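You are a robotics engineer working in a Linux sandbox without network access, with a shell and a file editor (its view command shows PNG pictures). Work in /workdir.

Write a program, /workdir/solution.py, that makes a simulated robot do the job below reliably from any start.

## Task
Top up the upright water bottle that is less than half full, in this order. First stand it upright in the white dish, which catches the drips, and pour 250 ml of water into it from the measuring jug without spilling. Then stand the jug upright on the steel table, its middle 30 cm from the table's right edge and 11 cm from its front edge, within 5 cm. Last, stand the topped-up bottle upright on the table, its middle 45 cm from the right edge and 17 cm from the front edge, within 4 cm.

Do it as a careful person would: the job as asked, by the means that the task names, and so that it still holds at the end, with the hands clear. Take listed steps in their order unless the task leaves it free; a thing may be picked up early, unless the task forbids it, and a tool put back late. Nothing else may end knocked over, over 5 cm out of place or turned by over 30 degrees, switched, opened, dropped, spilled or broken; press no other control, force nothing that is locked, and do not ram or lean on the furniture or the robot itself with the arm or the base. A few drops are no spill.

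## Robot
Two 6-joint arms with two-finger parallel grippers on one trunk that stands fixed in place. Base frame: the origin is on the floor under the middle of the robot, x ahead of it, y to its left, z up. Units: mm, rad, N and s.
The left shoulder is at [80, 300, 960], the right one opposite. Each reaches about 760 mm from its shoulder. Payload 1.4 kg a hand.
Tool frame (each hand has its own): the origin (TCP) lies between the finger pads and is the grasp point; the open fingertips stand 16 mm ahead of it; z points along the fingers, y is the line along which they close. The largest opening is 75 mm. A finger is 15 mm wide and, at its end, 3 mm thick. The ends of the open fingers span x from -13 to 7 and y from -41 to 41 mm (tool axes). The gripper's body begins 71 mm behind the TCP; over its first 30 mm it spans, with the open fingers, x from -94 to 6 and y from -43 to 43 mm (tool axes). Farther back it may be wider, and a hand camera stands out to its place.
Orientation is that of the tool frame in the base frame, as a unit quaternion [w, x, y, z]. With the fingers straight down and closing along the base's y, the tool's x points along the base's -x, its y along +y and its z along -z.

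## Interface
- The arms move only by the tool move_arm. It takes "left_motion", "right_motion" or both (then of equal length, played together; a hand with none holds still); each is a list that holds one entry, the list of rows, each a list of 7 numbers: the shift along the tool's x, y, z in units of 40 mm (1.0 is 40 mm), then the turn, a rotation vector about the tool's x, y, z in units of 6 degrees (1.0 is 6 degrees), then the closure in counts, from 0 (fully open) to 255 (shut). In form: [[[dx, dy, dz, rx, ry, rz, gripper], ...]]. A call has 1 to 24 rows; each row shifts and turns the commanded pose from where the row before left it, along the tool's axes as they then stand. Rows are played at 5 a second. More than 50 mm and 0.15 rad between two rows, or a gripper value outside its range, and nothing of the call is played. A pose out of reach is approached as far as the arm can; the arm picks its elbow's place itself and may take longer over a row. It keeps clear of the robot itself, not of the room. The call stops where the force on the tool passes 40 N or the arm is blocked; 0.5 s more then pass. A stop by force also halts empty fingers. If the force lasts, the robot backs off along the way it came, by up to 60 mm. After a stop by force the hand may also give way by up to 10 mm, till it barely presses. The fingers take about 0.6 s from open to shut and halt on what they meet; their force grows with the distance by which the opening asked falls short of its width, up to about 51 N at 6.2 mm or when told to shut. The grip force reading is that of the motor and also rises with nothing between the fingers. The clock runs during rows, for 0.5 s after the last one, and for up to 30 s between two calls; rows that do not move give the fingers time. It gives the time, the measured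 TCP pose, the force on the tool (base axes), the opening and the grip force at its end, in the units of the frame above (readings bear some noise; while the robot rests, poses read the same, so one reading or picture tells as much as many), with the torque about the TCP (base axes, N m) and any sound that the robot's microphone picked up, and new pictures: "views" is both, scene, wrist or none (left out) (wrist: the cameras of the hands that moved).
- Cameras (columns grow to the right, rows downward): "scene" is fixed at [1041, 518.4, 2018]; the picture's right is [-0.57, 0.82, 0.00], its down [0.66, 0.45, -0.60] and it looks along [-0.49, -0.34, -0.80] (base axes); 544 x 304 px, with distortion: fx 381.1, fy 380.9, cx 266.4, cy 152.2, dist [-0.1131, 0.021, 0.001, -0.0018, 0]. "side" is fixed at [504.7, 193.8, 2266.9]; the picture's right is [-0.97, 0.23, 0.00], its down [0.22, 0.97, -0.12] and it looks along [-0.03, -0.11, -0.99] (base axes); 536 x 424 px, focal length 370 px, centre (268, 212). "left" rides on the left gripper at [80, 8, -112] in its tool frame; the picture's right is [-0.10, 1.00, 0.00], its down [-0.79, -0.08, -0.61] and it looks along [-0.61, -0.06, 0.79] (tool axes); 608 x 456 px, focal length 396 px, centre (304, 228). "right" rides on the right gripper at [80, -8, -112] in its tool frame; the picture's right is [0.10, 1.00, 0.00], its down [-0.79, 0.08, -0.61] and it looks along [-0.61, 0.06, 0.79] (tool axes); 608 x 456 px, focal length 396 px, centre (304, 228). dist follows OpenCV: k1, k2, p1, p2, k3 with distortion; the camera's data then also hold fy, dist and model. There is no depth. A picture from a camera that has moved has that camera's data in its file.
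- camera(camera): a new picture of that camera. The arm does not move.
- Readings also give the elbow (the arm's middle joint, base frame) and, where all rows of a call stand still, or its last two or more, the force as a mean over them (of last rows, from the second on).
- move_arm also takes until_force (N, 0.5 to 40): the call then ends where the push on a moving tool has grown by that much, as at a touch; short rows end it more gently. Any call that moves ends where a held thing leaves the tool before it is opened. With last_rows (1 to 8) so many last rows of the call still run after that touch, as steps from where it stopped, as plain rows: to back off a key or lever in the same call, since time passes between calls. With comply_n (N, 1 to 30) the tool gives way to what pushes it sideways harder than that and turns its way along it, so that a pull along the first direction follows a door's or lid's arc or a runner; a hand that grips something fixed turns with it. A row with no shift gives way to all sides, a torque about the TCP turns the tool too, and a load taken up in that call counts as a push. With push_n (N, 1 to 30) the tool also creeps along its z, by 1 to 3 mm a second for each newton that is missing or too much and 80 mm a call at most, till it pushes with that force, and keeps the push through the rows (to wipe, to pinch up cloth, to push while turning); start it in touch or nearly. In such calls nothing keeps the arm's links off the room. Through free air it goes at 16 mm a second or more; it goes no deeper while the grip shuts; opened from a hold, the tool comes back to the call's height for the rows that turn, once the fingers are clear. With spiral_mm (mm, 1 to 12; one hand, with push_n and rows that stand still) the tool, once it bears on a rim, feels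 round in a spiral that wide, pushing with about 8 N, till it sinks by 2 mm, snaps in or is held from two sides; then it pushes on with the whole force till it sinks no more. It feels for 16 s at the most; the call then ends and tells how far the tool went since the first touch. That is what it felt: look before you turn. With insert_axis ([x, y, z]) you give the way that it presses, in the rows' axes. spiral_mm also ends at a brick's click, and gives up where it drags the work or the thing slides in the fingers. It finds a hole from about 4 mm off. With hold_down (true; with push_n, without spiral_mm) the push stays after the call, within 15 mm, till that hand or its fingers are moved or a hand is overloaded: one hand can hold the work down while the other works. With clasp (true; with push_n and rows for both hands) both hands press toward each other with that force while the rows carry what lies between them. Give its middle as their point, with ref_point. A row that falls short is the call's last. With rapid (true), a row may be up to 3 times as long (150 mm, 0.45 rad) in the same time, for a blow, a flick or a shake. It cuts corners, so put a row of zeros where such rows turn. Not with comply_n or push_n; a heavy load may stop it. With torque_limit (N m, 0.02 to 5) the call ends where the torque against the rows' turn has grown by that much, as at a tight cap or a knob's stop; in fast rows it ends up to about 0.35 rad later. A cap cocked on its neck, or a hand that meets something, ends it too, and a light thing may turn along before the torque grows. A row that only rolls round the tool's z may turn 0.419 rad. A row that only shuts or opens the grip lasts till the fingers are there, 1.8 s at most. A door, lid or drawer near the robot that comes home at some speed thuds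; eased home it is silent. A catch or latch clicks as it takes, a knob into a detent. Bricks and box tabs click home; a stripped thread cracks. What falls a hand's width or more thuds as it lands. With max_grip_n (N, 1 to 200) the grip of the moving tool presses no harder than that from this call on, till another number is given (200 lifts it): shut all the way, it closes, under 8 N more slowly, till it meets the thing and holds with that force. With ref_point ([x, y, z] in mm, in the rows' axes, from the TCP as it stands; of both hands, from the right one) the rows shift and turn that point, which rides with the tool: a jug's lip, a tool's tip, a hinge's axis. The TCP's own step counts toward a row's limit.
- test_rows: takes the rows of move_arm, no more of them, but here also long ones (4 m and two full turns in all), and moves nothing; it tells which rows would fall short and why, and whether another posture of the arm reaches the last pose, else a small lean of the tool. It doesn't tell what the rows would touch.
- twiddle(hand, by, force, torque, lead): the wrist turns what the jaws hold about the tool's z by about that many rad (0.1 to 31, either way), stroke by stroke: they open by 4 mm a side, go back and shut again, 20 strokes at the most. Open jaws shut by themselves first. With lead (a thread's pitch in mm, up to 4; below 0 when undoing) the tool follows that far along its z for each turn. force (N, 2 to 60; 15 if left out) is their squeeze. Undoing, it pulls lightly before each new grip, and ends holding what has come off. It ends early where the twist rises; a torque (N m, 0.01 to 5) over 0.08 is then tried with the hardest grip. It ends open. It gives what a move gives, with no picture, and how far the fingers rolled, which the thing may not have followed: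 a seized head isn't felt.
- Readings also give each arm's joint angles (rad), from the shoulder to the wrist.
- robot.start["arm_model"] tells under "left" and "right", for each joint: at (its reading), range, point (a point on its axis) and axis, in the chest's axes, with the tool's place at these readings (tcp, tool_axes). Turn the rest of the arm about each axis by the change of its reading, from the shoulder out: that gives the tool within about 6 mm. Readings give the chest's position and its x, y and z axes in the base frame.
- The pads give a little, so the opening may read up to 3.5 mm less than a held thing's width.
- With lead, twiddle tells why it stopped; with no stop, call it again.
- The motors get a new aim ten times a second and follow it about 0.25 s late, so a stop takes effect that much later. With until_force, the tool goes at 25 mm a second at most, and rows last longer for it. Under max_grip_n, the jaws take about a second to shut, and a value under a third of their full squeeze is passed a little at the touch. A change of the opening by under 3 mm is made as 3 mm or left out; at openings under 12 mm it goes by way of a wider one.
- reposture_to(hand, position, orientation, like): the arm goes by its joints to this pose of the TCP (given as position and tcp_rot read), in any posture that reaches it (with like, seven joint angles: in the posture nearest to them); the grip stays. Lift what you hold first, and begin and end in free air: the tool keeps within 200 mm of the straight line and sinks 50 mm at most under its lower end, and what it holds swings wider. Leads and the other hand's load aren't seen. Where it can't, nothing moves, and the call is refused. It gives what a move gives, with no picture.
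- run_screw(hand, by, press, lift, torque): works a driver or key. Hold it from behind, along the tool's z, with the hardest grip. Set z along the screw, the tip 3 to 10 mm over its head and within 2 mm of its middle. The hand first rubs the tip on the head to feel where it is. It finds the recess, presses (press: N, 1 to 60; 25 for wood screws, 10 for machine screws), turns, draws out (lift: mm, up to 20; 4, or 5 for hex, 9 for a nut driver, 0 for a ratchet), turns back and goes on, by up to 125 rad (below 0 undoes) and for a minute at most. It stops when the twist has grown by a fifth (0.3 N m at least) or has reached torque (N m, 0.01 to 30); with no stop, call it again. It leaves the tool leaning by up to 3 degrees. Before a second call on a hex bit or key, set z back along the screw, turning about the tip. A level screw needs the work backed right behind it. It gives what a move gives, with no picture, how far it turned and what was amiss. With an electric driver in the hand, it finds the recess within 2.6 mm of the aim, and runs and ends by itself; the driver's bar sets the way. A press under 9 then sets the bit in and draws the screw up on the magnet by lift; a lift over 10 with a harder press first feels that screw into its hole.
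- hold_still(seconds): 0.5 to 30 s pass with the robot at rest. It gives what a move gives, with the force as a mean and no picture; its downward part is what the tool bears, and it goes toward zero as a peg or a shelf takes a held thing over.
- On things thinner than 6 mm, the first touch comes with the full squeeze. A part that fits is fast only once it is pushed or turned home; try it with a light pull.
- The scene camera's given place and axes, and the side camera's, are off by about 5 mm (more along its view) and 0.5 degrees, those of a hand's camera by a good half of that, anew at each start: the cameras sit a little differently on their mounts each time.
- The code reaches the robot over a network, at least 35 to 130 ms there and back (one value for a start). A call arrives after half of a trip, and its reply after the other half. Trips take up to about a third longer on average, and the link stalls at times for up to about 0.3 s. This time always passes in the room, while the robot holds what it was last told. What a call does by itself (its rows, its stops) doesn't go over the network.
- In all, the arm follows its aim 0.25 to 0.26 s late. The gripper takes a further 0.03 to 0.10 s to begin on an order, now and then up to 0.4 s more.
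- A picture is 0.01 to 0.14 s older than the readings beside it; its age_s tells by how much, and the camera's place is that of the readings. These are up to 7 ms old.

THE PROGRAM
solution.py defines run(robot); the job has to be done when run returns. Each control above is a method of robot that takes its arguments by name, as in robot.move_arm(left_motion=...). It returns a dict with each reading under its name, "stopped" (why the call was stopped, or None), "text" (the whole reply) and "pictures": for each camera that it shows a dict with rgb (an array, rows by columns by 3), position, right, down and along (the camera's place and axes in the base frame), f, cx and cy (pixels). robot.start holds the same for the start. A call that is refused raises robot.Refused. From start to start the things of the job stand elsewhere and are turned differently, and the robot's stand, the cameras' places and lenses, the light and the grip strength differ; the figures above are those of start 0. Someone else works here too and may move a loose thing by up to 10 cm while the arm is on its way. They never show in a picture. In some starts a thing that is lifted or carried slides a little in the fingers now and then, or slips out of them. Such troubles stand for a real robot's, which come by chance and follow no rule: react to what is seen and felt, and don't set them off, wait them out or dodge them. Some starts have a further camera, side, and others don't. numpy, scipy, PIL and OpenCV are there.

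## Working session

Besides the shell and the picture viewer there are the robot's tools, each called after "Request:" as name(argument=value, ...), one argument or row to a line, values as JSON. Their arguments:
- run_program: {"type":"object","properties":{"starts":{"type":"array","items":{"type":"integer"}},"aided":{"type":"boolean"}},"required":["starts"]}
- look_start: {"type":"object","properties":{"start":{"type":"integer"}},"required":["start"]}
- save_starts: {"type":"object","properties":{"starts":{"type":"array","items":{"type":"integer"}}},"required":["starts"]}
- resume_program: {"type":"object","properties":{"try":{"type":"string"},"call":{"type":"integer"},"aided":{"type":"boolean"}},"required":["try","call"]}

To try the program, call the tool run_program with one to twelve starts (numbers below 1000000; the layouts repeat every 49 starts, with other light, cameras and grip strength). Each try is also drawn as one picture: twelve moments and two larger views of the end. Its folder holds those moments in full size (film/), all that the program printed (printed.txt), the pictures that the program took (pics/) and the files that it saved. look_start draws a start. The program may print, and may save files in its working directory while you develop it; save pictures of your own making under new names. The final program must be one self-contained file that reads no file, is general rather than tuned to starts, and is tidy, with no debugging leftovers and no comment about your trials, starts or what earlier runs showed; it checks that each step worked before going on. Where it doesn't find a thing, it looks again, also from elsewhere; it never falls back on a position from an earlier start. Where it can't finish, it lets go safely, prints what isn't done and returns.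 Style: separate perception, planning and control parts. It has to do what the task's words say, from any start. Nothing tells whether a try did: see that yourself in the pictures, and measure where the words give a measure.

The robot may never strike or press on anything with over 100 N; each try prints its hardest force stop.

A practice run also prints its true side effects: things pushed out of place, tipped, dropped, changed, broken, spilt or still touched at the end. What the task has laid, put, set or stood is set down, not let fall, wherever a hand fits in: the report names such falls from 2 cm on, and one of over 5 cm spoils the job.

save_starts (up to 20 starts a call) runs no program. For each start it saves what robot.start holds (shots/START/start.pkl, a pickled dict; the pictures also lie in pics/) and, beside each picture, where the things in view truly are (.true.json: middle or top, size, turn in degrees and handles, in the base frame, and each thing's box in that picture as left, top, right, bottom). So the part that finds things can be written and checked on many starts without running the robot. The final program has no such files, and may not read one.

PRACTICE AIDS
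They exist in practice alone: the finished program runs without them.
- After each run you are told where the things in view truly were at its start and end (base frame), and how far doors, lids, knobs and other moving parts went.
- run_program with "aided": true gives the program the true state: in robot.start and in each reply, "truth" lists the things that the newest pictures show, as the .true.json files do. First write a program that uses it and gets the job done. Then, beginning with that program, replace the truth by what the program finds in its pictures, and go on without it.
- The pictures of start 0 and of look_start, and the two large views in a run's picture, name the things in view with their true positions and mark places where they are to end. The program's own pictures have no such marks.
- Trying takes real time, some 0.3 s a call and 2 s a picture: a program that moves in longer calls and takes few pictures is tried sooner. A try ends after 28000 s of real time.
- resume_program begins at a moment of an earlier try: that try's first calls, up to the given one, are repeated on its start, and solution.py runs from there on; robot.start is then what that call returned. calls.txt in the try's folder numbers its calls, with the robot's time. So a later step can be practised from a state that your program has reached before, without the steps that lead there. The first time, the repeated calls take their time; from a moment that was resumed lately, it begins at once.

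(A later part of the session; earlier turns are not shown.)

```bash
cd /workdir; cat src/80_skills.py src/90_job.py
```

```text
# ======================================================================================
# Control: looking, taking, carrying and putting down
# ======================================================================================

class Hands:
    """The two arms at work: one handles a thing while the other one's camera watches."""
    LEAST_SQUEEZE = 8.0

    def __init__(self, robot, world):
        self.world = world
        self.lookout, self.scout, self.handler = Lookout(robot, world), Scout(world), Handler(world)
        self.arms = {limb: Arm(robot, world, limb) for limb in world.limbs.values()}
        self.grips = {}  # of the limbs whose fingers are at a thing
        self.sources = {}  # the poses from which the things in the air were lifted
        self.blind_spots = []  # from where the thing that is to be taken did not show

    # ----- empty hands

    def rise(self):
        """Brings both hands up from beside the table's front edge."""
        for limb, arm in self.arms.items():
            tool = limb.chain.forward(limb.posture)[0]
            raised = pose(origin(tool) + (-20, 0, 200), rotation((0, -0.6, 0)) @ tool[:3, :3])
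            arm.travel(limb.chain.solve(line_between(tool, raised, 6))[0])

    def go(self, limb, posture, opening=75.0):
        if norm(posture - limb.posture) < 0.02:
            return
        route = self.scout.route(Room(self.world, limb), limb.posture, posture, opening)
        if route is None:
            raise Setback(f"there is no free way for the {limb.hand} hand")
        self.arms[limb].open(opening, wait=False)
        self.arms[limb].travel(route)

    def view(self, limb, sights, liking=from_above, shunned=()):
        self.go(limb, self.scout.view(Room(self.world, limb), sights, liking, shunned))

    def watch(self, limb, tools, places, sights=None, liking=from_above, shunned=()):
        """Takes the other hand to a view of the places, (thing, pose) pairs, and out of the way of
        this limb, whose tool is to pass these poses."""
        watcher = self.world.other(limb)
        room = Room(self.world, watcher, places=places, postures=np.r_[[limb.posture], limb.solve(np.array(tools))[0]])
        sights = sights or [apply(frame, thing.shape.skin) for thing, frame in places]
        self.go(watcher, self.scout.view(room, sights, liking, shunned))

    def seek(self, thing):
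        """Makes sure of a thing's pose, looking from up to four places."""
        near = min(self.world.limbs.values(), key=lambda limb: apart(limb.shoulder, thing.spot))
        shunned = [] if thing.first_eye is None else [thing.first_eye]
        for limb in (near, self.world.other(near)) * 2:
            self.view(limb, [apply(thing.pose, thing.shape.skin)], shunned=shunned)
            self.lookout.look(limb, self.world.loose)
            if thing.sure:
                return
            shunned.append(origin(limb.camera()))
        thing.found = False
        raise Setback(f"the {thing.name} is not to be seen")

    # ----- taking and letting go

    def take(self, limb, thing, grip, later=(), near=()):
        """Grips a thing and tells where it stood. It is to pass the later poses; the near things are
        kept in view as well."""
        arm, planned = self.arms[limb], thing.pose
        self.watch(limb, [planned @ grip.stand_off] + [frame @ grip.seat for frame in (planned, *later)],
                   [(thing, frame) for frame in (planned, *later)] + [(other, other.pose) for other in near],
                   shunned=self.blind_spots)
        self.go(limb, limb.solve(thing.pose @ grip.stand_off)[0], grip.opening)
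        self._make_sure(limb, thing, planned)
        self.grips[limb] = grip
        arm.take_up(0.7)
        arm.open(grip.opening, wait=False)
        arm.move(thing.pose @ np.array([grip.stand_off, grip.frame]), STEADY)
        self._make_sure(limb, thing, planned)
        arm.take_up(0.7)
        arm.move(thing.pose @ grip.frame, GENTLE)
        arm.settle(3)
        arm.shut(grip.force)
        if not self.holds(limb):
            thing.sure = False
            raise Setback(f"the fingers missed the {thing.name}")
        stood, self.blind_spots = thing.spot, []
        self.world.attach(thing, limb, grip.seat)
        limb.centre = apply(thing.frame, Handler.CENTRES[thing.name])
        return stood

    def _make_sure(self, limb, thing, planned):
        """Checks by both cameras that a thing still stands where the grip was planned for."""
        watched = self.lookout.look(self.world.other(limb), [thing])
        step = step_between(planned, thing.pose)
        if not thing.sure or norm(step[:3]) > 25 or not thing.shape.ROUND and abs(step[5]) > rad(15):
            raise Setback(f"the {thing.name} has been moved")
        if not self.lookout.glance(limb, thing) and not watched:
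            thing.sure = False
            self.blind_spots.append(origin(self.world.other(limb).camera()))
            raise Setback(f"the {thing.name} is not where it was")

    def holds(self, limb):
        narrowest, widest = self.grips[limb].widths
        return narrowest <= limb.opening <= widest and limb.squeeze > self.LEAST_SQUEEZE

    def let_go(self, limb):
        """Takes the load off the arm, opens the fingers and draws them back."""
        arm, grip, thing = self.arms[limb], self.grips[limb], self.world.held_by(limb)
        if limb.weight:
            arm.follow(arm.goal[None], STEADY, 0.0)
        if thing:
            self.world.stand(thing, thing.spot, yaw_of(thing.pose), 8)
            self.sources.pop(thing, None)
        arm.open(grip.opening)
        del self.grips[limb]
        arm.move(limb.tool(arm.goal) @ inverse(grip.frame) @ grip.stand_off, STEADY)

    # ----- held things

    def lift(self, thing, weight, over=None):
        """Takes up a thing's weight, of which a guess is given, and raises it; over a spot, if one is given."""
        arm, frame = self.arms[thing.holder], standing(thing.spot, yaw_of(thing.pose))
        self.sources[thing] = frame = shifted(frame, 0 if over is None else (over - thing.spot) * (1, 1, 0))
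        arm.follow(arm.goal[None], STEADY, weight)
        self.lead(thing, shifted(frame, np.outer((10, LIFT[thing.name]), UP)))
        arm.settle(10, origin(thing.frame), rounds=2)
        self.world.loosen(thing, thing.slide(1))
        self.check(thing)

    def check(self, thing, *near):
        """Makes sure of the hold, and looks how the thing sits in the fingers. Tells which things were seen."""
        if not self.holds(thing.holder):
            raise Setback(f"the {thing.name} has slipped out")
        return self.lookout.look(self.world.other(thing.holder), [*near, thing])

    def confirm(self, thing, frame, *near):
        """Like check, but looks from other places till the thing, which is to go to this pose, and the
        near ones are all seen."""
        limb, shunned, missed = thing.holder, [], {thing, *near}
        for count in range(4):
            if count:
                shunned.append(origin(self.world.other(limb).camera()))
                places = [(thing, frame)] + [(each, each.pose) for each in (thing, *near)]
                self.watch(limb, [frame @ inverse(thing.frame), frame @ self.grips[limb].stand_off], places,
                           shunned=shunned)
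            missed -= {each for each in self.check(thing, *near) if each.sure}
            if not missed:
                return
        for each in near:
            each.sure = False
        raise Setback(f"the {missed.pop().name} is not to be seen")

    def lead(self, thing, frames, pace=STEADY, weight=None):
        """Takes a held thing on straight lines through these poses."""
        self.arms[thing.holder].move(frames @ inverse(thing.frame), pace, weight)

    def carry(self, thing, frame):
        limb = thing.holder
        self.lead(thing, self.handler.carry_route(thing, limb.tool(self.arms[limb].goal) @ thing.frame, frame))
        self.arms[limb].settle(5, origin(thing.frame), rounds=2)

    def hover(self, thing, place, *near):
        """Brings a held thing upright above the pose that place() gives by the newest pictures."""
        for _ in range(4):
            self.carry(thing, shifted(place(), UP * LIFT[thing.name]))
            self.confirm(thing, place(), *near)
            if apart(thing.spot, origin(place())) < 8 and tilt_of(thing.pose) < rad(3.5):
                return
        raise Setback(f"the {thing.name} can't be brought over its place")

    def put(self, thing, frame):
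        """Sets a held thing down from above and lets go of it, unless it comes to rest too high."""
        limb, arm, weight = thing.holder, self.arms[thing.holder], thing.holder.weight
        if norm(thing.spot - origin(frame)) > 18:
            self.lead(thing, shifted(frame, UP * 10))
        self.lead(thing, frame, GENTLE)
        arm.follow(arm.goal[None], STEADY, 0.0)
        if thing.spot[2] - origin(frame)[2] > 20 and self.holds(limb):
            self.lead(thing, shifted(frame, UP * LIFT[thing.name]), weight=weight)
            raise Setback(f"something is under the {thing.name}")
        self.let_go(limb)

    def free(self, limb):
        """Puts what the limb has lifted back where it was, and clears the hand."""
        arm, thing = self.arms[limb], self.world.held_by(limb)
        if thing in self.sources and limb.weight and self.holds(limb):
            frame = self.sources[thing]
            if apart(thing.spot, origin(frame)) > 10:
                raised = shifted(frame, UP * LIFT[thing.name])
                self.lead(thing, shifted(thing.pose, UP * max(origin(raised)[2] - thing.spot[2], 0)))
                self.carry(thing, raised)
            self.put(thing, frame)
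        elif limb in self.grips:
            arm.follow(limb.posture[None], STEADY, 0.0)
            self.let_go(limb)


# ======================================================================================
# The job
# ======================================================================================

class Job:
    """Takes the first step that is not done, judged by what the cameras have seen, until none is left."""
    ZONES = [("right", 300), ("right", 570), ("left", 620), ("left", 350), ("left", 780), ("right", 160)]
    MOST_TRIES = 7  # of each step

    def __init__(self, robot):
        self.robot, self.world = robot, World(robot.start)
        self.hands = Hands(robot, self.world)
        self.handler, self.lookout, self.gauge = self.hands.handler, self.hands.lookout, self.hands.lookout.gauge
        self.layout = Layout(self.world, self.handler)
        self.looked_from = []

    def run(self):
        tries, step = Counter(), self.hands.rise
        while step and tries[step.__name__] < self.MOST_TRIES:
            tries[step.__name__] += 1
            if not self.attempt(step) and not self.free_hands():
                break
            step = self.next_step()
        self.free_hands()
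        undone = self.undone()
        print("Not done: " + "; ".join(undone) if undone else f"Done: poured {self.gauge.poured:.0f} ml.")

    def attempt(self, step, *arguments):
        """Tells whether the step went through."""
        try:
            step(*arguments)
            return True
        except (Setback, self.robot.Refused) as trouble:
            print(f"Setback: {trouble}")
            return False

    def free_hands(self):
        """Tells whether both hands have put down what they held."""
        for limb in self.world.limbs.values():
            any(self.attempt(self.hands.free, limb) for _ in range(3))
        return not self.hands.grips

    # ----- the state of the job

    def next_step(self):
        world = self.world
        if not world.table.found:
            return self.find_table
        if world.jug.holder:
            return self.stand_jug if self.is_filled() else self.pour
        if not all(thing.sure for thing in world.loose):
            return self.find_things
        in_dish = world.over_dish(world.bottle.spot)
        if not self.is_filled():
            if not in_dish:
                return self.dish_step(pouring=True) or self.stand_bottle_in_dish
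            if self.handler.pouring_azimuth(world.bottle.spot)[1] > 1.5:
                return self.stand_bottle_on_table
        if not self.is_filled() or not self.is_jug_placed():
            return self.take_jug if self.handler.handle_strain(world.jug.pose) < 0.5 else self.turn_jug
        if not self.is_bottle_placed():
            return self.stand_bottle_on_table if in_dish else self.dish_step() or self.stand_bottle_on_table
        return None if self.is_dish_home() else self.dish_step(bottle_stays=True)

    def dish_step(self, pouring=False, bottle_stays=False):
        """The step that moves the dish, where one is needed."""
        spot = self.layout.dish_spot(pouring, bottle_stays)
        return None if spot is None else lambda: self.move_dish(spot)

    def undone(self):
        checks = [(self.is_filled(), f"the pouring ({self.gauge.poured:.0f} ml are in)"),
                  (self.is_jug_placed(), "standing the jug at its place"),
                  (self.is_bottle_placed(), "standing the bottle at its place"),
                  (norm(self.layout.drawn) < DISH_LEEWAY, "putting the dish back")]
        return [name for done, name in checks if not done]

    def is_filled(self):
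        return self.gauge.poured > AMOUNT - 2 * Pour.SHORTFALL

    def is_jug_placed(self):
        jug = self.world.jug
        return (jug.sure and not jug.holder
                and apart(apply(jug.pose, JUG.MIDDLE), self.world.table.spot + JUG_GOAL) < JUG_LEEWAY - 8)

    def is_bottle_placed(self):
        bottle = self.world.bottle
        return (bottle.sure and not bottle.holder and not self.world.over_dish(bottle.spot)
                and apart(bottle.spot, self.world.table.spot + BOTTLE_GOAL) < BOTTLE_LEEWAY - 2)

    def is_dish_home(self):
        return norm(self.layout.drawn) < DISH_LEEWAY - 4

    # ----- looking

    def find_table(self):
        right, corner = self.world.limbs["right"], self.world.table.spot
        self.hands.view(right, [corner + lattice((-65, 5, 75, 145), (-80, -30, 30, 90))],
                        lambda eyes: norm((eyes - corner - (45, 150, 0)) * (0.01, 0.005, 0)), self.looked_from)
        if not self.lookout.find_table(right):
            self.looked_from.append(origin(right.camera()))
            raise Setback("the table's corner is not to be seen")

    def find_things(self):
        world = self.world
        first_time = not any(thing.found for thing in world.loose)
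        eyes = []
        for count, (hand, middle) in enumerate(self.ZONES):
            if all(thing.found for thing in world.loose) and not (first_time and count < 4):
                break
            limb, zone = world.limbs[hand], lattice((30, 140, 250), middle + np.array([-110, 0, 110]), (0, 140))
            self.hands.view(limb, [world.table.spot + zone], shunned=self.looked_from)
            self.lookout.look(limb, world.loose)
            eyes.append(origin(limb.camera()))
        for thing in world.loose:
            if not thing.found:
                self.looked_from += eyes
                raise Setback(f"the {thing.name} is not to be seen")
            if not thing.sure:
                self.hands.seek(thing)

    # ----- the dish and the bottle

    def move_dish(self, spot):
        """Pinches the rim of the empty dish and slides it to a spot."""
        dish, hands = self.world.dish, self.hands
        self.layout.moves += 1
        limb, grip, frame = self.handler.dish_stroke(spot)
        stood = hands.take(limb, dish, grip, [frame])
        try:
            for _ in range(3):
                hands.lead(dish, frame)
                hands.arms[limb].settle(3, origin(dish.frame), rounds=2)
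                hands.check(dish)
                if apart(dish.spot, spot) < 3:
                    break
            hands.let_go(limb)
            self.lookout.look(self.world.other(limb), [dish])
        finally:
            self.layout.drawn += (dish.spot - stood) * (1, 1, 0)

    def stand_bottle_in_dish(self):
        bottle, dish = self.world.bottle, self.world.dish

        def place():
            return self.handler.bottle_pose(dish.spot + DISH.FLOOR)

        self.take_bottle(dish.spot + DISH.FLOOR)
        self.hands.hover(bottle, place, dish)
        self.set_down(bottle, place(), dish)

    def stand_bottle_on_table(self):
        """Where the dish is near, the bottle comes down a little off it and is then moved up to it."""
        bottle, dish = self.world.bottle, self.world.dish

        def place(gap=Layout.TOUCHING + 15):
            spot = self.layout.bottle_spot()
            return self.handler.bottle_pose(spot + unit(spot - dish.spot) * max(gap - apart(spot, dish.spot), 0))

        self.take_bottle(self.layout.bottle_spot())
        self.hands.hover(bottle, place, dish)
        self.hands.lead(bottle, shifted(place(), UP * 10))
        self.set_down(bottle, place(gap=0), dish, self.world.jug)

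    def take_bottle(self, spot):
        """Lifts the bottle, clear of the dish's wall, by the grip that suits the spot it is to go to."""
        bottle, dish = self.world.bottle, self.world.dish
        weight = BOTTLE.EMPTY_WEIGHT + WATER_WEIGHT * BOTTLE.volume(self.gauge.level)
        limb, grip = self.handler.neck_grip(spot, weight)
        self.hands.take(limb, bottle, grip, [standing(spot + UP * LIFT["bottle"] / 2, yaw_of(bottle.pose))], [dish])
        self.hands.lift(bottle, weight, dish.spot if self.world.over_dish(bottle.spot) else None)

    # ----- the jug

    def turn_jug(self):
        """Pinches the rim and slides the jug round, so that its handle comes within reach."""
        jug, limb = self.world.jug, self.handler.pourer
        grip, path = self.handler.jug_stroke()
        self.hands.take(limb, jug, grip, path[1::2])
        arm = self.hands.arms[limb]
        arm.follow(arm.goal[None], STEADY, Handler.SLIDING_LOAD)
        self.hands.lead(jug, path)
        self.hands.let_go(limb)
        self.world.loosen(jug, variances((8, 8, 0), (0, 0, 8)))
        self.lookout.look(self.world.other(limb), [jug])

    def take_jug(self):
        jug = self.world.jug
        self.hands.take(self.handler.pourer, jug, self.handler.handle_grip, [shifted(jug.pose, UP * LIFT["jug"])])
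        self.hands.lift(jug, Handler.JUG_WEIGHT - WATER_WEIGHT * self.gauge.poured)

    def pour(self):
        Pour(self.hands).run()

    def stand_jug(self):
        jug, frame = self.world.jug, self.handler.jug_pose()
        way = [*line_between(jug.pose, shifted(frame, UP * LIFT["jug"]), 3), frame]
        tools = [each @ inverse(jug.frame) for each in way] + [frame @ self.handler.handle_grip.stand_off]
        self.hands.watch(jug.holder, tools, [(jug, each) for each in way], [apply(frame, JUG.skin)])
        self.hands.check(jug, self.world.dish, self.world.bottle)
        jug.holder.centre = apply(jug.frame, Handler.CENTRES["jug"])
        self.hands.hover(jug, lambda: frame)
        self.set_down(jug, frame)

    def set_down(self, thing, frame, *near):
        watcher = self.world.other(thing.holder)
        self.hands.put(thing, frame)
        self.lookout.look(watcher, [*near, thing])


def run(robot):
    Job(robot).run()
```

```bash
cd /workdir; cat t46.py t47.py t48.py strip.py t51.py devlog.py; grep "POUR tilt" runs/020_start24/log.txt | cut -c1-200
```

```text
"cache the pour pictures as samples on far and near arcs"
from rec import *
LEV=np.arange(12.,212.);ARC=rad(np.arange(-70,71,5))
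def arcs(F):
    eye=origin(inverse(F));r=BOTTLE.radius_at(LEV)-1.5
    return [apply(F,heading(bearing(eye)+k*np.pi+ARC)*r[:,None,None]+LEV[:,None,None]*UP) for k in (1,0)]
D={}
for d in sys.argv[1:]:
    R=record('runs/'+d);ns=[n for n,E in R['est'].items() if E['where'].startswith('_look')]
    refs=[n for n,E in R['est'].items() if E['where'].startswith('_approach')]
    if not ns:continue
    ref=refs[0];ns=[n for n in ns if len(refs)<2 or n<refs[1]]
    E=R['est'][ref];F=inverse(E['cam'])@E['poses']['bottle'];A=arcs(F);P0=pic(R,ref);out=[]
    for n in [ref]+ns:
        P=pic(R,n);ex=np.median((P.log-P0.log)[::4,::4][P.clear[::4,::4]],0)
        out.append(np.array([P.sample(P.pixels(a))-ex for a in A]))
    D[d]=dict(ns=[ref]+ns,S=np.array(out),F=F,old=[R['est'][n]['level'] for n in [ref]+ns])
pickle.dump(D,open('/tmp/t46.pkl','wb'))
from dev import *
D=pickle.load(open('/tmp/t46.pkl','rb'));LEV=np.arange(12.,212.)
def steps(x,w=4):return cv2.filter2D(np.ascontiguousarray(x,np.float32),-1,np.r_[np.ones(w),0,-np.ones(w)][:,None]/w,borderType=cv2.BORDER_REPLICATE)
rows=[]
for d,e in D.items():
    S=e['S'][-24:];S0=e['S'][0];ims=[]
    for name,ch in (('rg',np.array([.5,.5,0])),('g-b',np.array([0,1.5,-1.5]))):
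        X=S@ch;X0=S0@ch;c=.12
        for k,(arc,sign,diff) in enumerate([(0,1,1),(0,1,0),(1,-1,1),(1,-1,0)]):
            M=np.array([np.clip(sign*steps(x[arc]-diff*X0[arc]),-c,c).mean(1) for x in X]).T/c
            M=np.pad(M,((0,0),(24-M.shape[1],0)))
            im=cv2.resize(np.uint8(np.clip(M[::-1][:150]*300,0,255)),None,fx=9,fy=1.5,interpolation=cv2.INTER_NEAREST)
            cv2.putText(im,f"{d[-7:]} {name} {['far d','far','near d','near'][k]}",(2,12),0,.42,255,1,cv2.LINE_AA);ims.append(np.pad(im,3,constant_values=128))
    rows.append(np.hstack(ims))
cv2.imwrite('v/a.png',np.vstack(rows))
from dev import *
D=pickle.load(open('/tmp/t46.pkl','rb'));LEV=np.arange(12.,212.)
def steps(x,w=4,c=.12):return np.clip(cv2.filter2D(np.ascontiguousarray(x,np.float32),-1,np.r_[np.ones(w),0,-np.ones(w)][:,None]/w,borderType=cv2.BORDER_REPLICATE),-c,c).mean(1)/c
for d,e in D.items():
    print(d,'eye',origin(inverse(e['F'])).round(),'old',np.array(e['old']).astype(int).tolist())
    S=e['S'];rg=S@np.array([.5,.5,0]);gb=S@np.array([0,1.5,-1.5])
    for name,f in dict(raw=lambda k:steps(rg[k,0]),diff=lambda k:steps(rg[k,0]-rg[0,0]),both=lambda k:(steps(rg[k,0])+steps(rg[k,0]-rg[0,0]))/2,gb=lambda k:steps(gb[k,0]),
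        all=lambda k:(steps(rg[k,0])+steps(rg[k,0]-rg[0,0])+steps(gb[k,0])+steps(gb[k,0]-gb[0,0]))/4).items():
        lv=e['old'][0];out=[]
        for k in range(len(S)):
            v=f(k);w=(LEV>=lv-5)&(LEV<=lv+16)&(LEV<200);b=np.argmax(np.where(w,v,-9))
            rival=np.where(w&(np.abs(LEV-LEV[b])>5),v,-9).max()
            if v[b]>.2:lv=LEV[b]
            out.append(f'{lv:.0f}({v[b]*10:.0f},{rival*10:.0f})')
        print('  ',name,' '.join(out[:1]+out[-21:]))
from rec import *
def rectified(P,F,s=2.,w=40,z0=40,z1=262):
    """the plane through the bottle's axis that faces the camera"""
    eye=origin(inverse(F));side=heading(bearing(eye)+np.pi/2)
    u,z=np.meshgrid(np.arange(-w,w,1/s),np.arange(z1,z0,-1/s))
    pts=u[...,None]*side+z[...,None]*UP
    uv=P.pixels(apply(F,pts.reshape(-1,3))).reshape(*u.shape,2).astype(np.float32)
    im=cv2.remap(P.rgb[:,:,::-1],uv,None,cv2.INTER_CUBIC)
    def to(p):
        n=heading(bearing(eye));t=(-eye@n)/((p-eye)@n);q=eye+(p-eye)*t[:,None]
        return np.c_[(q@side+w)*s,(z1-q[:,2])*s]
    return im,to
def strip(R,ns,s=2.,levels=None):
    ims=[]
    for k,n in enumerate(ns):
        P=pic(R,n);E=R['est'][n];F=inverse(E['cam'])@E['poses']['bottle'];im,to=rectified(P,F,s)
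        lv=E['level'] if levels is None else levels[k]
        for p in to(Gauge()._arcs(np.eye(4)@pose(-origin(inverse(F))))[int(lv-12)][[0,-1]]+origin(inverse(F))):cv2.circle(im,tuple(np.int32(p)),2,(0,0,255),-1)
        cv2.putText(im,f"{n} {lv:.0f}",(2,im.shape[0]-6),0,.45,(0,255,255),1,cv2.LINE_AA);ims.append(im)
    return ims
def pours(R):
    runs=[]
    for n,E in R['est'].items():
        if E['where'].startswith('_approach'):runs.append([n])
        elif E['where'].startswith('_look'):runs[-1].append(n)
    return runs
if __name__=='__main__':
    a=sys.argv[1:];R=record(glob.glob(f'runs/{a[0]}')[0]);ps=pours(R);print([(p[0],p[-1],R['est'][p[-1]]['level']) for p in ps])
    ns=ps[int(a[1])];ns=ns[:1]+ns[1:][-int(a[2]):]
    mont(strip(R,ns),12,'v/a.png',1)
"jug level before and after, by the dark line"
from rec import *
LEV=np.arange(20.,110.,.25);ARC=rad(np.arange(-70,71,2.))
def jv(z):
    zz=np.arange(0,z,.05);return (np.pi*(47.4+.0675*zz)**2).sum()*.05/1000
def level(R,n):
    E=R['est'][n];F=inverse(E['cam'])@E['poses']['jug'];P=pic(R,n);eye=origin(inverse(F));out=[]
    if P.sees(apply(F,JUG.skin)).mean()<.8 or norm(eye[:2])>480:return
    for k in (1,0):
        A=apply(F,heading(bearing(eye)+k*np.pi+ARC)*(47.4+.0675*LEV)[:,None,None]+LEV[:,None,None]*UP)
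        S=P.sample(P.pixels(A)).mean(-1);r=(np.roll(S,8,0)+np.roll(S,-8,0))/2-S
        out.append(np.median(r,1)[10:-10])
    v=np.convolve(out[0]+out[1],np.ones(3)/3,'same');return LEV[10:-10][v.argmax()]
for d in sys.argv[1:]:
    R=record('runs/'+d);a=[];b=[];lv=None
    for n,E in R['est'].items():
        if 'jug' in E['poses'] and not E['bare'] and tilt_of(E['poses']['jug'])<rad(1.0) and abs(origin(E['poses']['jug'])[2]-890)<2:
            z=level(R,n)
            if z:(a if (E['level'] or 0)<90 else b).append(z);lv=E['level']
    print(d,a,b,'lv',lv,'jug ml %.0f -> lost %.0f'%(jv(np.median(a))-jv(82.5)+625,jv(np.median(a))-jv(np.median(b))) if a and b else '')

# ---- dev logging
import pickle as _pk,time as _tm,traceback as _tb,sys as _sys
np.set_printoptions(precision=1,suppress=True,linewidth=200)
def _true(ths):
    T={}
    for t in ths or []:
        n=t['name']
        if n=='measuring jug':T['jug']=(np.array(t['centre'])+14.7*heading(rad(t['yaw']+180)),t['yaw']+180,t.get('tilt'))
        if n=='part-filled water bottle':T['bottle']=(np.array(t['centre']),0,t.get('tilt'))
        if n=='dish':T['dish']=(np.array(t.get('top',t.get('centre'))),t.get('yaw',0),t.get('tilt'))
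    return T
class Recorder:
    def __init__(s,robot):
        s.robot,s.start,s.Refused,s.n,s.t0=robot,robot.start,robot.Refused,0,_tm.time();s.f=open('rec.pkl','wb');s.log=open('log.txt','w');s.job=None;s.truth={};s.pending=None
        _pk.dump(robot.start,s.f)
    def say(s,*a):
        print(f'{s.n:3d} {s.job.world.clock if s.job else 0:6.1f} {_tm.time()-s.t0:5.0f}s',*a,file=s.log,flush=True)
    def flush(s):
        if s.pending is None or not s.job:return
        w=s.job.world;hand,n,where=s.pending;s.pending=None;g=s.job.gauge
        _pk.dump(('est',n,hand,dict(cam=w.limbs[hand].camera(),poses={t.name:t.pose for t in [w.table,*w.loose] if t.found},bare=w.jug.shape is BARE_JUG,level=g.level,where=where,clock=w.clock)),s.f);s.f.flush()
        out=[]
        for t in w.loose:
            if t.found:
                c=apply(t.pose,(0,0,{'jug':72,'bottle':117,'dish':4}[t.name]));e=''
                if t.name in s.truth:
                    p,y,tl=s.truth[t.name];e=f' err{(c-p).round()}'+(f' dyaw{np.degrees(wrap(yaw_of(t.pose)-rad(y))):.0f}' if t.name=='jug' else '')+(f' tilt{np.degrees(tilt_of(t.pose)):.0f}/{tl}' if t.holder else '')
                out.append(f"{t.name}{'' if t.sure else '?'}{'*' if t.holder else ''}{t.spot.round()}{e}")
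        s.say('  pic',hand[0],where,' '.join(out),f'lv{g.level}')
    def __getattr__(s,name):
        def call(**kw):
            s.flush();s.n+=1
            try:r=getattr(s.robot,name)(**kw)
            except s.Refused as e:
                s.n-=1;_pk.dump(('refused',s.n,name,kw,str(e)),s.f);s.say('REFUSED',name,e);raise
            lean={k:({h:{a:b for a,b in d.items() if a!='rgb'} for h,d in v.items()} if k=='pictures' and v else v) for k,v in r.items()}
            _pk.dump(('call',s.n,name,kw,lean),s.f);s.f.flush()
            if name=='camera':
                s.truth=_true(r.get('truth'));s.pending=(kw['camera'],s.n,'<'.join(f.name for f in _tb.extract_stack()[-3:-7:-1]))
            elif s.job:
                h=kw.get('hand') or ('left' if 'left_motion' in kw else 'right');rows=len(kw[h+'_motion'][0]) if h+'_motion' in kw else 'rep'
                l=s.job.world.limbs[h];a=s.job.hands.arms[l];q=np.array(r[h+'_joint angles'])[Chain.JOINTS]
                miss=origin(l.chain.forward(q)[0])-origin(l.chain.forward(a.goal)[0])
                snd=[x for x in r.get('text','').split('\n') if 'sound' in x.lower() or 'hear' in x.lower()]
                s.say(' ',h[0],rows,'<'.join(f.name for f in _tb.extract_stack()[-4:-8:-1]),f"miss{miss.round()} dq{np.degrees(q-a.goal)} w{r[h+'_gripper_width']} g{r[h+'_finger_force']} F{np.round(r[h+'_force'])} W{l.weight:.1f} lead{l.lead:.0f}",r['stopped'] or '',*snd)
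            return r
        return call
def _trace(R,cls,names):
    for n in names.split():
        def g(self,*a,_f=getattr(cls,n),_n=n,**k):
            R.flush();R.say(_n.upper())
            try:return _f(self,*a,**k)
            except Exception as e:
                R.flush();R.say('RAISED',repr(e),'<'.join(f.name for f in _tb.extract_tb(e.__traceback__)[::-1]));raise
        g.__name__=n;setattr(cls,n,g)
def run(robot):
    Job.MOST_TRIES=3
    R=Recorder(robot);R.job=job=Job(R)
    d=_true(robot.start.get('truth')).get('dish')
    for k,code in VARIANTS.items():
        if d and np.abs(d[0][:2]-k).max()<3:exec(code);print('VARIANT',code);R.say('VARIANT',code)
    _trace(R,Job,'find_table find_things stand_bottle_in_dish stand_bottle_on_table move_dish turn_jug take_jug pour stand_jug free_hands');_trace(R,Pour,'_stream _pause')
    def nxt(_f=job.next_step):return _f() if job.world.clock<430 else print('dev clock limit')
    job.next_step=nxt
    def absorb(limb,thing,fit,_f=job.world.absorb):
        R.say(f'     fit {thing.name} {fit.score:.2f} sh{fit.share:.2f} su{fit.surprise:.1f}');_f(limb,thing,fit)
    job.world.absorb=absorb
    def look(self,_f=Pour._look):
        m=_f(self);R.say(f'   POUR tilt {np.degrees(self.tilt):.1f}/{np.degrees(tilt_of(self.jug.pose)):.1f} dry {np.degrees(self.dry_tilt):.0f} water {self.water or 0:.0f} poured {self.gauge.poured:.0f} lip',standing((0,0,0),-self.azimuth)[:3,:3]@(apply(self.jug.pose,JUG.LIP)-apply(self.bottle.pose,BOTTLE.MOUTH)));return m
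    Pour._look=look
    try:
        job.run()
        if EXTRA:
            R.say('EXTRA');w=job.world;l=w.limbs['right']
            job.hands.view(l,[apply(w.jug.pose,JUG.skin)],lambda e:((e[:,2]-1090)/60)**2);job.lookout.look(l,[w.jug])
            l=w.limbs['left'];job.hands.view(l,[apply(w.dish.pose,DISH.skin)],lambda e:(norm(e-w.dish.spot-(-40,0,210))/100)**2);job.lookout.look(l,[w.dish])
    except Exception:_tb.print_exc(limit=-4,file=_sys.stdout)
    finally:R.flush();R.say('END');print(f'clock {job.world.clock:.0f} real {_tm.time()-R.t0:.0f}')
EXTRA=True

VARIANTS={}
 90  124.3   723s    POUR tilt 28.0/28.0 dry 28 water 0 poured 0 lip [-3.1  0.3 16.8]
 92  125.5   734s    POUR tilt 28.9/28.4 dry 28 water 0 poured 0 lip [-3.  -0.2 17.4]
 94  126.5   747s    POUR tilt 29.8/29.4 dry 28 water 0 poured 0 lip [-4.3 -0.8 14.7]
 96  127.5   760s    POUR tilt 30.7/30.7 dry 28 water 0 poured 0 lip [-3.9 -0.9 11.3]
 98  128.6   771s    POUR tilt 31.5/31.4 dry 28 water 0 poured 0 lip [-4.7 -0.5  9.7]
100  129.7   790s    POUR tilt 32.4/32.2 dry 28 water 0 poured 0 lip [-3.   1.5 11.5]
102  130.7   810s    POUR tilt 33.2/33.2 dry 28 water 0 poured 0 lip [-3.3  1.1 11.2]
104  131.8   832s    POUR tilt 34.0/34.1 dry 28 water 0 poured 0 lip [-3.8  1.6 14.5]
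106  132.8   850s    POUR tilt 34.8/34.7 dry 28 water 0 poured 0 lip [-2.8  1.4 13.9]
108  133.8   877s    POUR tilt 35.7/35.5 dry 28 water 0 poured 0 lip [-3.7  1.1 12.4]
110  134.9   900s    POUR tilt 36.4/36.4 dry 28 water 0 poured 0 lip [-3.4  0.9 12.6]
112  135.9   920s    POUR tilt 37.2/37.1 dry 28 water 0 poured 0 lip [-3.4  1.3 12. ]
114  137.0   945s    POUR tilt 38.0/37.8 dry 28 water 0 poured 0 lip [-2.7  0.3 12.7]
116  138.0   969s    POUR tilt 38.7/38.6 dry 28 water 0 poured 3 lip [-2.5  0.7 10.9]
118  139.0   992s    POUR tilt 39.5/39.7 dry 28 water 0 poured 3 lip [-3.6  0.5  9.5]
120  140.0  1013s    POUR tilt 40.2/40.1 dry 28 water 0 poured 3 lip [-3.2  0.8  9.5]
122  141.0  1034s    POUR tilt 40.9/40.9 dry 28 water 0 poured 3 lip [-3.2  0.1  8.7]
124  142.0  1060s    POUR tilt 41.6/41.7 dry 28 water 0 poured 3 lip [-3.6 -0.2  8.2]
126  143.1  1085s    POUR tilt 42.3/42.6 dry 28 water 0 poured 3 lip [-3.8 -0.6  8. ]
128  144.1  1109s    POUR tilt 43.0/42.9 dry 28 water 0 poured 3 lip [-2.9 -0.4  8.8]
130  145.1  1130s    POUR tilt 43.7/43.5 dry 28 water 0 poured 3 lip [-2.5  0.1  7.9]
132  146.2  1155s    POUR tilt 44.3/44.3 dry 28 water 0 poured 3 lip [-3.3  0.4  8.5]
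134  147.2  1183s    POUR tilt 45.0/45.2 dry 28 water 0 poured 3 lip [-3.3  0.1  8.6]
136  148.2  1206s    POUR tilt 45.6/45.6 dry 28 water 0 poured 3 lip [-3.7 -0.7  8.3]
138  149.2  1235s    POUR tilt 46.3/46.4 dry 28 water 0 poured 6 lip [-3.6 -0.2  9.1]
140  150.2  1271s    POUR tilt 46.9/46.7 dry 28 water 0 poured 6 lip [-3.7 -0.   8.4]
142  151.3  1304s    POUR tilt 47.5/47.5 dry 28 water 0 poured 6 lip [-4.2 -0.3  8.5]
144  152.3  1347s    POUR tilt 48.1/47.9 dry 28 water 0 poured 6 lip [-2.6 -0.1  8.3]
146  153.3  1389s    POUR tilt 48.6/48.6 dry 28 water 0 poured 33 lip [-3.4 -0.6  8.4]
148  154.4  1427s    POUR tilt 48.8/48.8 dry 28 water 526 poured 42 lip [-3.5 -0.3  8.6]
150  155.4  1467s    POUR tilt 48.8/48.7 dry 28 water 526 poured 36 lip [-3.  -0.4  8.4]
152  156.5  1513s    POUR tilt 49.4/49.3 dry 28 water 526 poured 51 lip [-3.3 -0.4  8.7]
154  157.5  1555s    POUR tilt 49.9/49.8 dry 28 water 526 poured 39 lip [-4.5 -0.2  8.5]
156  158.5  1610s    POUR tilt 50.5/50.7 dry 28 water 526 poured 75 lip [-2.1  0.1  8.2]
158  159.5  1659s    POUR tilt 50.7/50.7 dry 28 water 526 poured 81 lip [-2.9  0.2  7.9]
160  160.6  1703s    POUR tilt 50.7/50.7 dry 28 water 526 poured 84 lip [-2.9 -0.2  8.4]
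162  161.6  1745s    POUR tilt 51.2/50.8 dry 28 water 526 poured 92 lip [-2.6 -0.   8.2]
164  162.7  1796s    POUR tilt 51.7/51.7 dry 28 water 526 poured 98 lip [-4.3 -0.3  7.7]
166  163.7  1836s    POUR tilt 52.1/52.0 dry 28 water 526 poured 103 lip [-3.1 -0.   7.1]
168  164.7  1879s    POUR tilt 52.6/52.3 dry 28 water 526 poured 117 lip [-3.1  0.   7. ]
170  165.8  1919s    POUR tilt 52.9/53.0 dry 28 water 526 poured 117 lip [-3.3 -0.3  7.3]
172  166.8  1957s    POUR tilt 53.3/53.2 dry 28 water 526 poured 134 lip [-3.4 -0.1  7. ]
174  167.9  1998s    POUR tilt 53.7/53.9 dry 28 water 526 poured 134 lip [-3.2 -0.4  7.2]
176  168.9  2038s    POUR tilt 54.1/54.0 dry 28 water 526 poured 156 lip [-3.2 -0.3  7. ]
178  170.0  2077s    POUR tilt 54.4/54.3 dry 28 water 526 poured 160 lip [-4.3 -0.5  7. ]
180  171.0  2115s    POUR tilt 54.6/54.8 dry 28 water 526 poured 178 lip [-3.4 -0.4  6.2]
182  172.0  2156s    POUR tilt 54.9/54.9 dry 28 water 526 poured 174 lip [-3.  -0.5  6.4]
184  173.0  2195s    POUR tilt 55.3/55.4 dry 28 water 526 poured 178 lip [-3.9 -1.   6.6]
186  174.1  2232s    POUR tilt 55.9/56.0 dry 28 water 526 poured 180 lip [-3.3 -0.9  7.3]
188  175.1  2270s    POUR tilt 56.5/56.3 dry 28 water 526 poured 180 lip [-3.1 -0.9  6.2]
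190  176.1  2312s    POUR tilt 57.0/57.1 dry 28 water 526 poured 201 lip [-3.1 -0.8  6.5]
192  177.2  2352s    POUR tilt 57.3/57.3 dry 28 water 526 poured 213 lip [-3.2  0.1  6.3]
194  178.3  2390s    POUR tilt 57.4/57.4 dry 28 water 526 poured 224 lip [-3.4 -0.   6.4]
196  179.4  2418s    POUR tilt 57.4/57.3 dry 28 water 526 poured 232 lip [-3.3 -0.3  6.8]
198  180.4  2448s    POUR tilt 57.4/57.3 dry 28 water 526 poured 237 lip [-2.6  0.3  6.4]
200  181.5  2474s    POUR tilt 57.5/57.4 dry 28 water 526 poured 237 lip [-2.7  0.5  6.1]
202  182.5  2502s    POUR tilt 57.8/57.7 dry 28 water 526 poured 243 lip [-3.2  0.5  6.5]
204  183.6  2529s    POUR tilt 58.1/58.0 dry 28 water 526 poured 240 lip [-3.3  0.2  6.8]
206  184.6  2557s    POUR tilt 58.4/58.5 dry 28 water 526 poured 243 lip [-3.4  0.6  6.2]
208  185.7  2588s    POUR tilt 58.8/58.9 dry 28 water 526 poured 246 lip [-3.6  0.1  6.7]
210  186.7  2615s    POUR tilt 59.0/58.9 dry 28 water 526 poured 246 lip [-3.   0.1  6.2]
212  187.7  2644s    POUR tilt 59.4/59.1 dry 28 water 526 poured 276 lip [-3.   0.6  5.6]
215  190.2  2712s    POUR tilt 52.4/52.3 dry 56 water 526 poured 273 lip [-1.3 -3.9  7.9]
217  191.2  2742s    POUR tilt 52.4/52.3 dry 56 water 526 poured 276 lip [-2.5 -2.3  7.9]
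```

```bash
cd /workdir; export OMP_NUM_THREADS=1 OPENBLAS_NUM_THREADS=1; cat rec.py; timeout 200 python3 strip.py 020_start24 0 17; ls runs
```

```text
from dev import *
def record(d):
    f=open(f'{d}/rec.pkl','rb');R=dict(start=pickle.load(f),calls={},est={},dir=d)
    while True:
        try:e=pickle.load(f)
        except EOFError:break
        if e[0]=='call':R['calls'][e[1]]=e[2:]
        if e[0]=='est':R['est'][e[1]]=dict(e[3],hand=e[2])
    fs=[f for f in sorted(glob.glob(f'{d}/pics/*.png'),key=lambda f:int(os.path.basename(f).split('_')[0])) if not os.path.basename(f).startswith('000')]
    R['files']=dict(zip([n for n,c in R['calls'].items() if c[0]=='camera'],fs))
    return R
def opening(R,n,h):
    for k in range(n,0,-1):
        r=R['calls'][k][2]
        if h+'_gripper_width' in r:return r[h+'_gripper_width']
    return 75
def pic(R,n,scale=1.):
    h=R['calls'][n][1]['camera'];d=dict(R['calls'][n][2]['pictures'][h]);d['rgb']=cv2.imread(R['files'][n])[:,:,::-1].copy()
    return Picture(h,d,opening(R,n,h),scale)
def truth(R,n):
    return {t['name']:t for t in R['calls'][n][2].get('truth') or []}
def overlay(R,n,s=1,crop=None,marks=True,r=3):
    P=pic(R,n);E=R['est'][n];C=inverse(E['cam']);uvs=[]
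    for name,sh in (('bottle',BOTTLE),('dish',DISH),('jug',BARE_JUG if E['bare'] else JUG)):
        if name in E['poses'] and marks:
            F=C@E['poses'][name];p=apply(F,sh.contours(origin(inverse(F)))[0]);uvs.append(P.pixels(p[p[:,2]>30])[::2])
        else:uvs.append([])
    if 'bottle' in E['poses'] and E['level'] and marks:uvs.append(P.pixels(Gauge()._arcs(C@E['poses']['bottle'])[int(E['level']-12)][[0,1,2,-3,-2,-1]]))
    return draw(P,uvs,s,crop,f"{R['dir'][-7:]} {n} {E['hand'][0]} {E['where'].split('<')[1] if '<' in E['where'] else ''} lv{E['level']}",r)
if __name__=='__main__':
    a=sys.argv[1:];d=glob.glob(f'runs/{a[0]}')[0];R=record(d);ns=[]
    for x in a[2:]:
        if '-' in x:
            lo,hi,*st=map(int,x.split('-'));ns+=[n for n in R['est'] if lo<=n<=hi][::st[0] if st else 1]
        elif x.isdigit():ns.append(int(x))
    cols=int(a[1]);mont([overlay(R,n,marks='raw' not in a) for n in ns],cols,'v/a.png',min(1,1824/608/cols))
[(89, 217, np.float64(178.0))]
003_start3
004_start3
005_start14
006_start14
007_start0
007_start10
007_start34
007_start5
008_start0
008_start10
008_start34
008_start5
009_start14
010_start14
011_start14
012_start14
013_start14
014_start14
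015_start14
016_start0
016_start1
016_start13
016_start14
016_start21
016_start23
016_start28
016_start35
016_start4
016_start6
017_start1
017_start14
017_start21
017_start23
017_start28
017_start35
017_start5
017_start6
018_start1
018_start14
018_start23
018_start28
018_start35
018_start50
018_start6
018_start77
019_start14
019_start21
019_start23
019_start28
019_start35
019_start5
019_start50
019_start6
020_start11
020_start19
020_start24
020_start25
020_start36
020_start38
020_start55
020_start9
```

View /workdir/v/a.png

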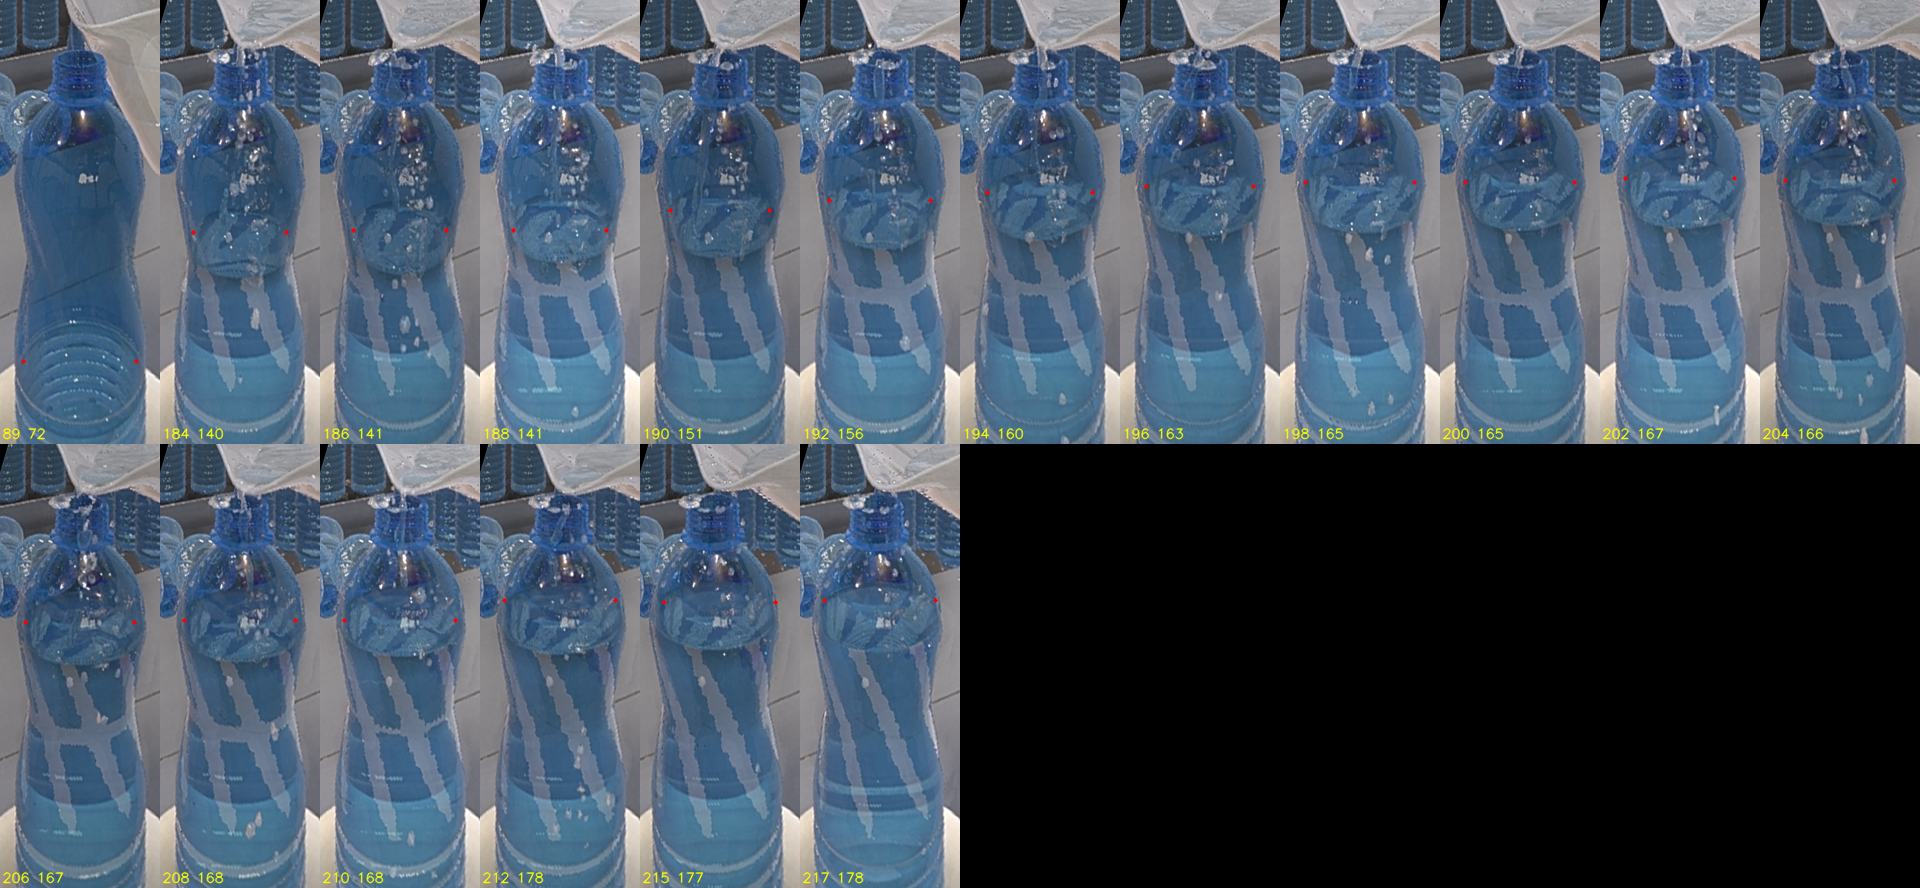

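```bash
cd /workdir; export OMP_NUM_THREADS=1 OPENBLAS_NUM_THREADS=1; sed -i 's/radius_at(LEV)-1.5/radius_at(LEV)-0.6/' t46.py; timeout 500 python3 t46.py 020_start24 020_start11 020_start19 020_start25 020_start36 020_start38 020_start55 020_start9 && timeout 100 python3 t47.py && echo ok
```

```text
ok
```

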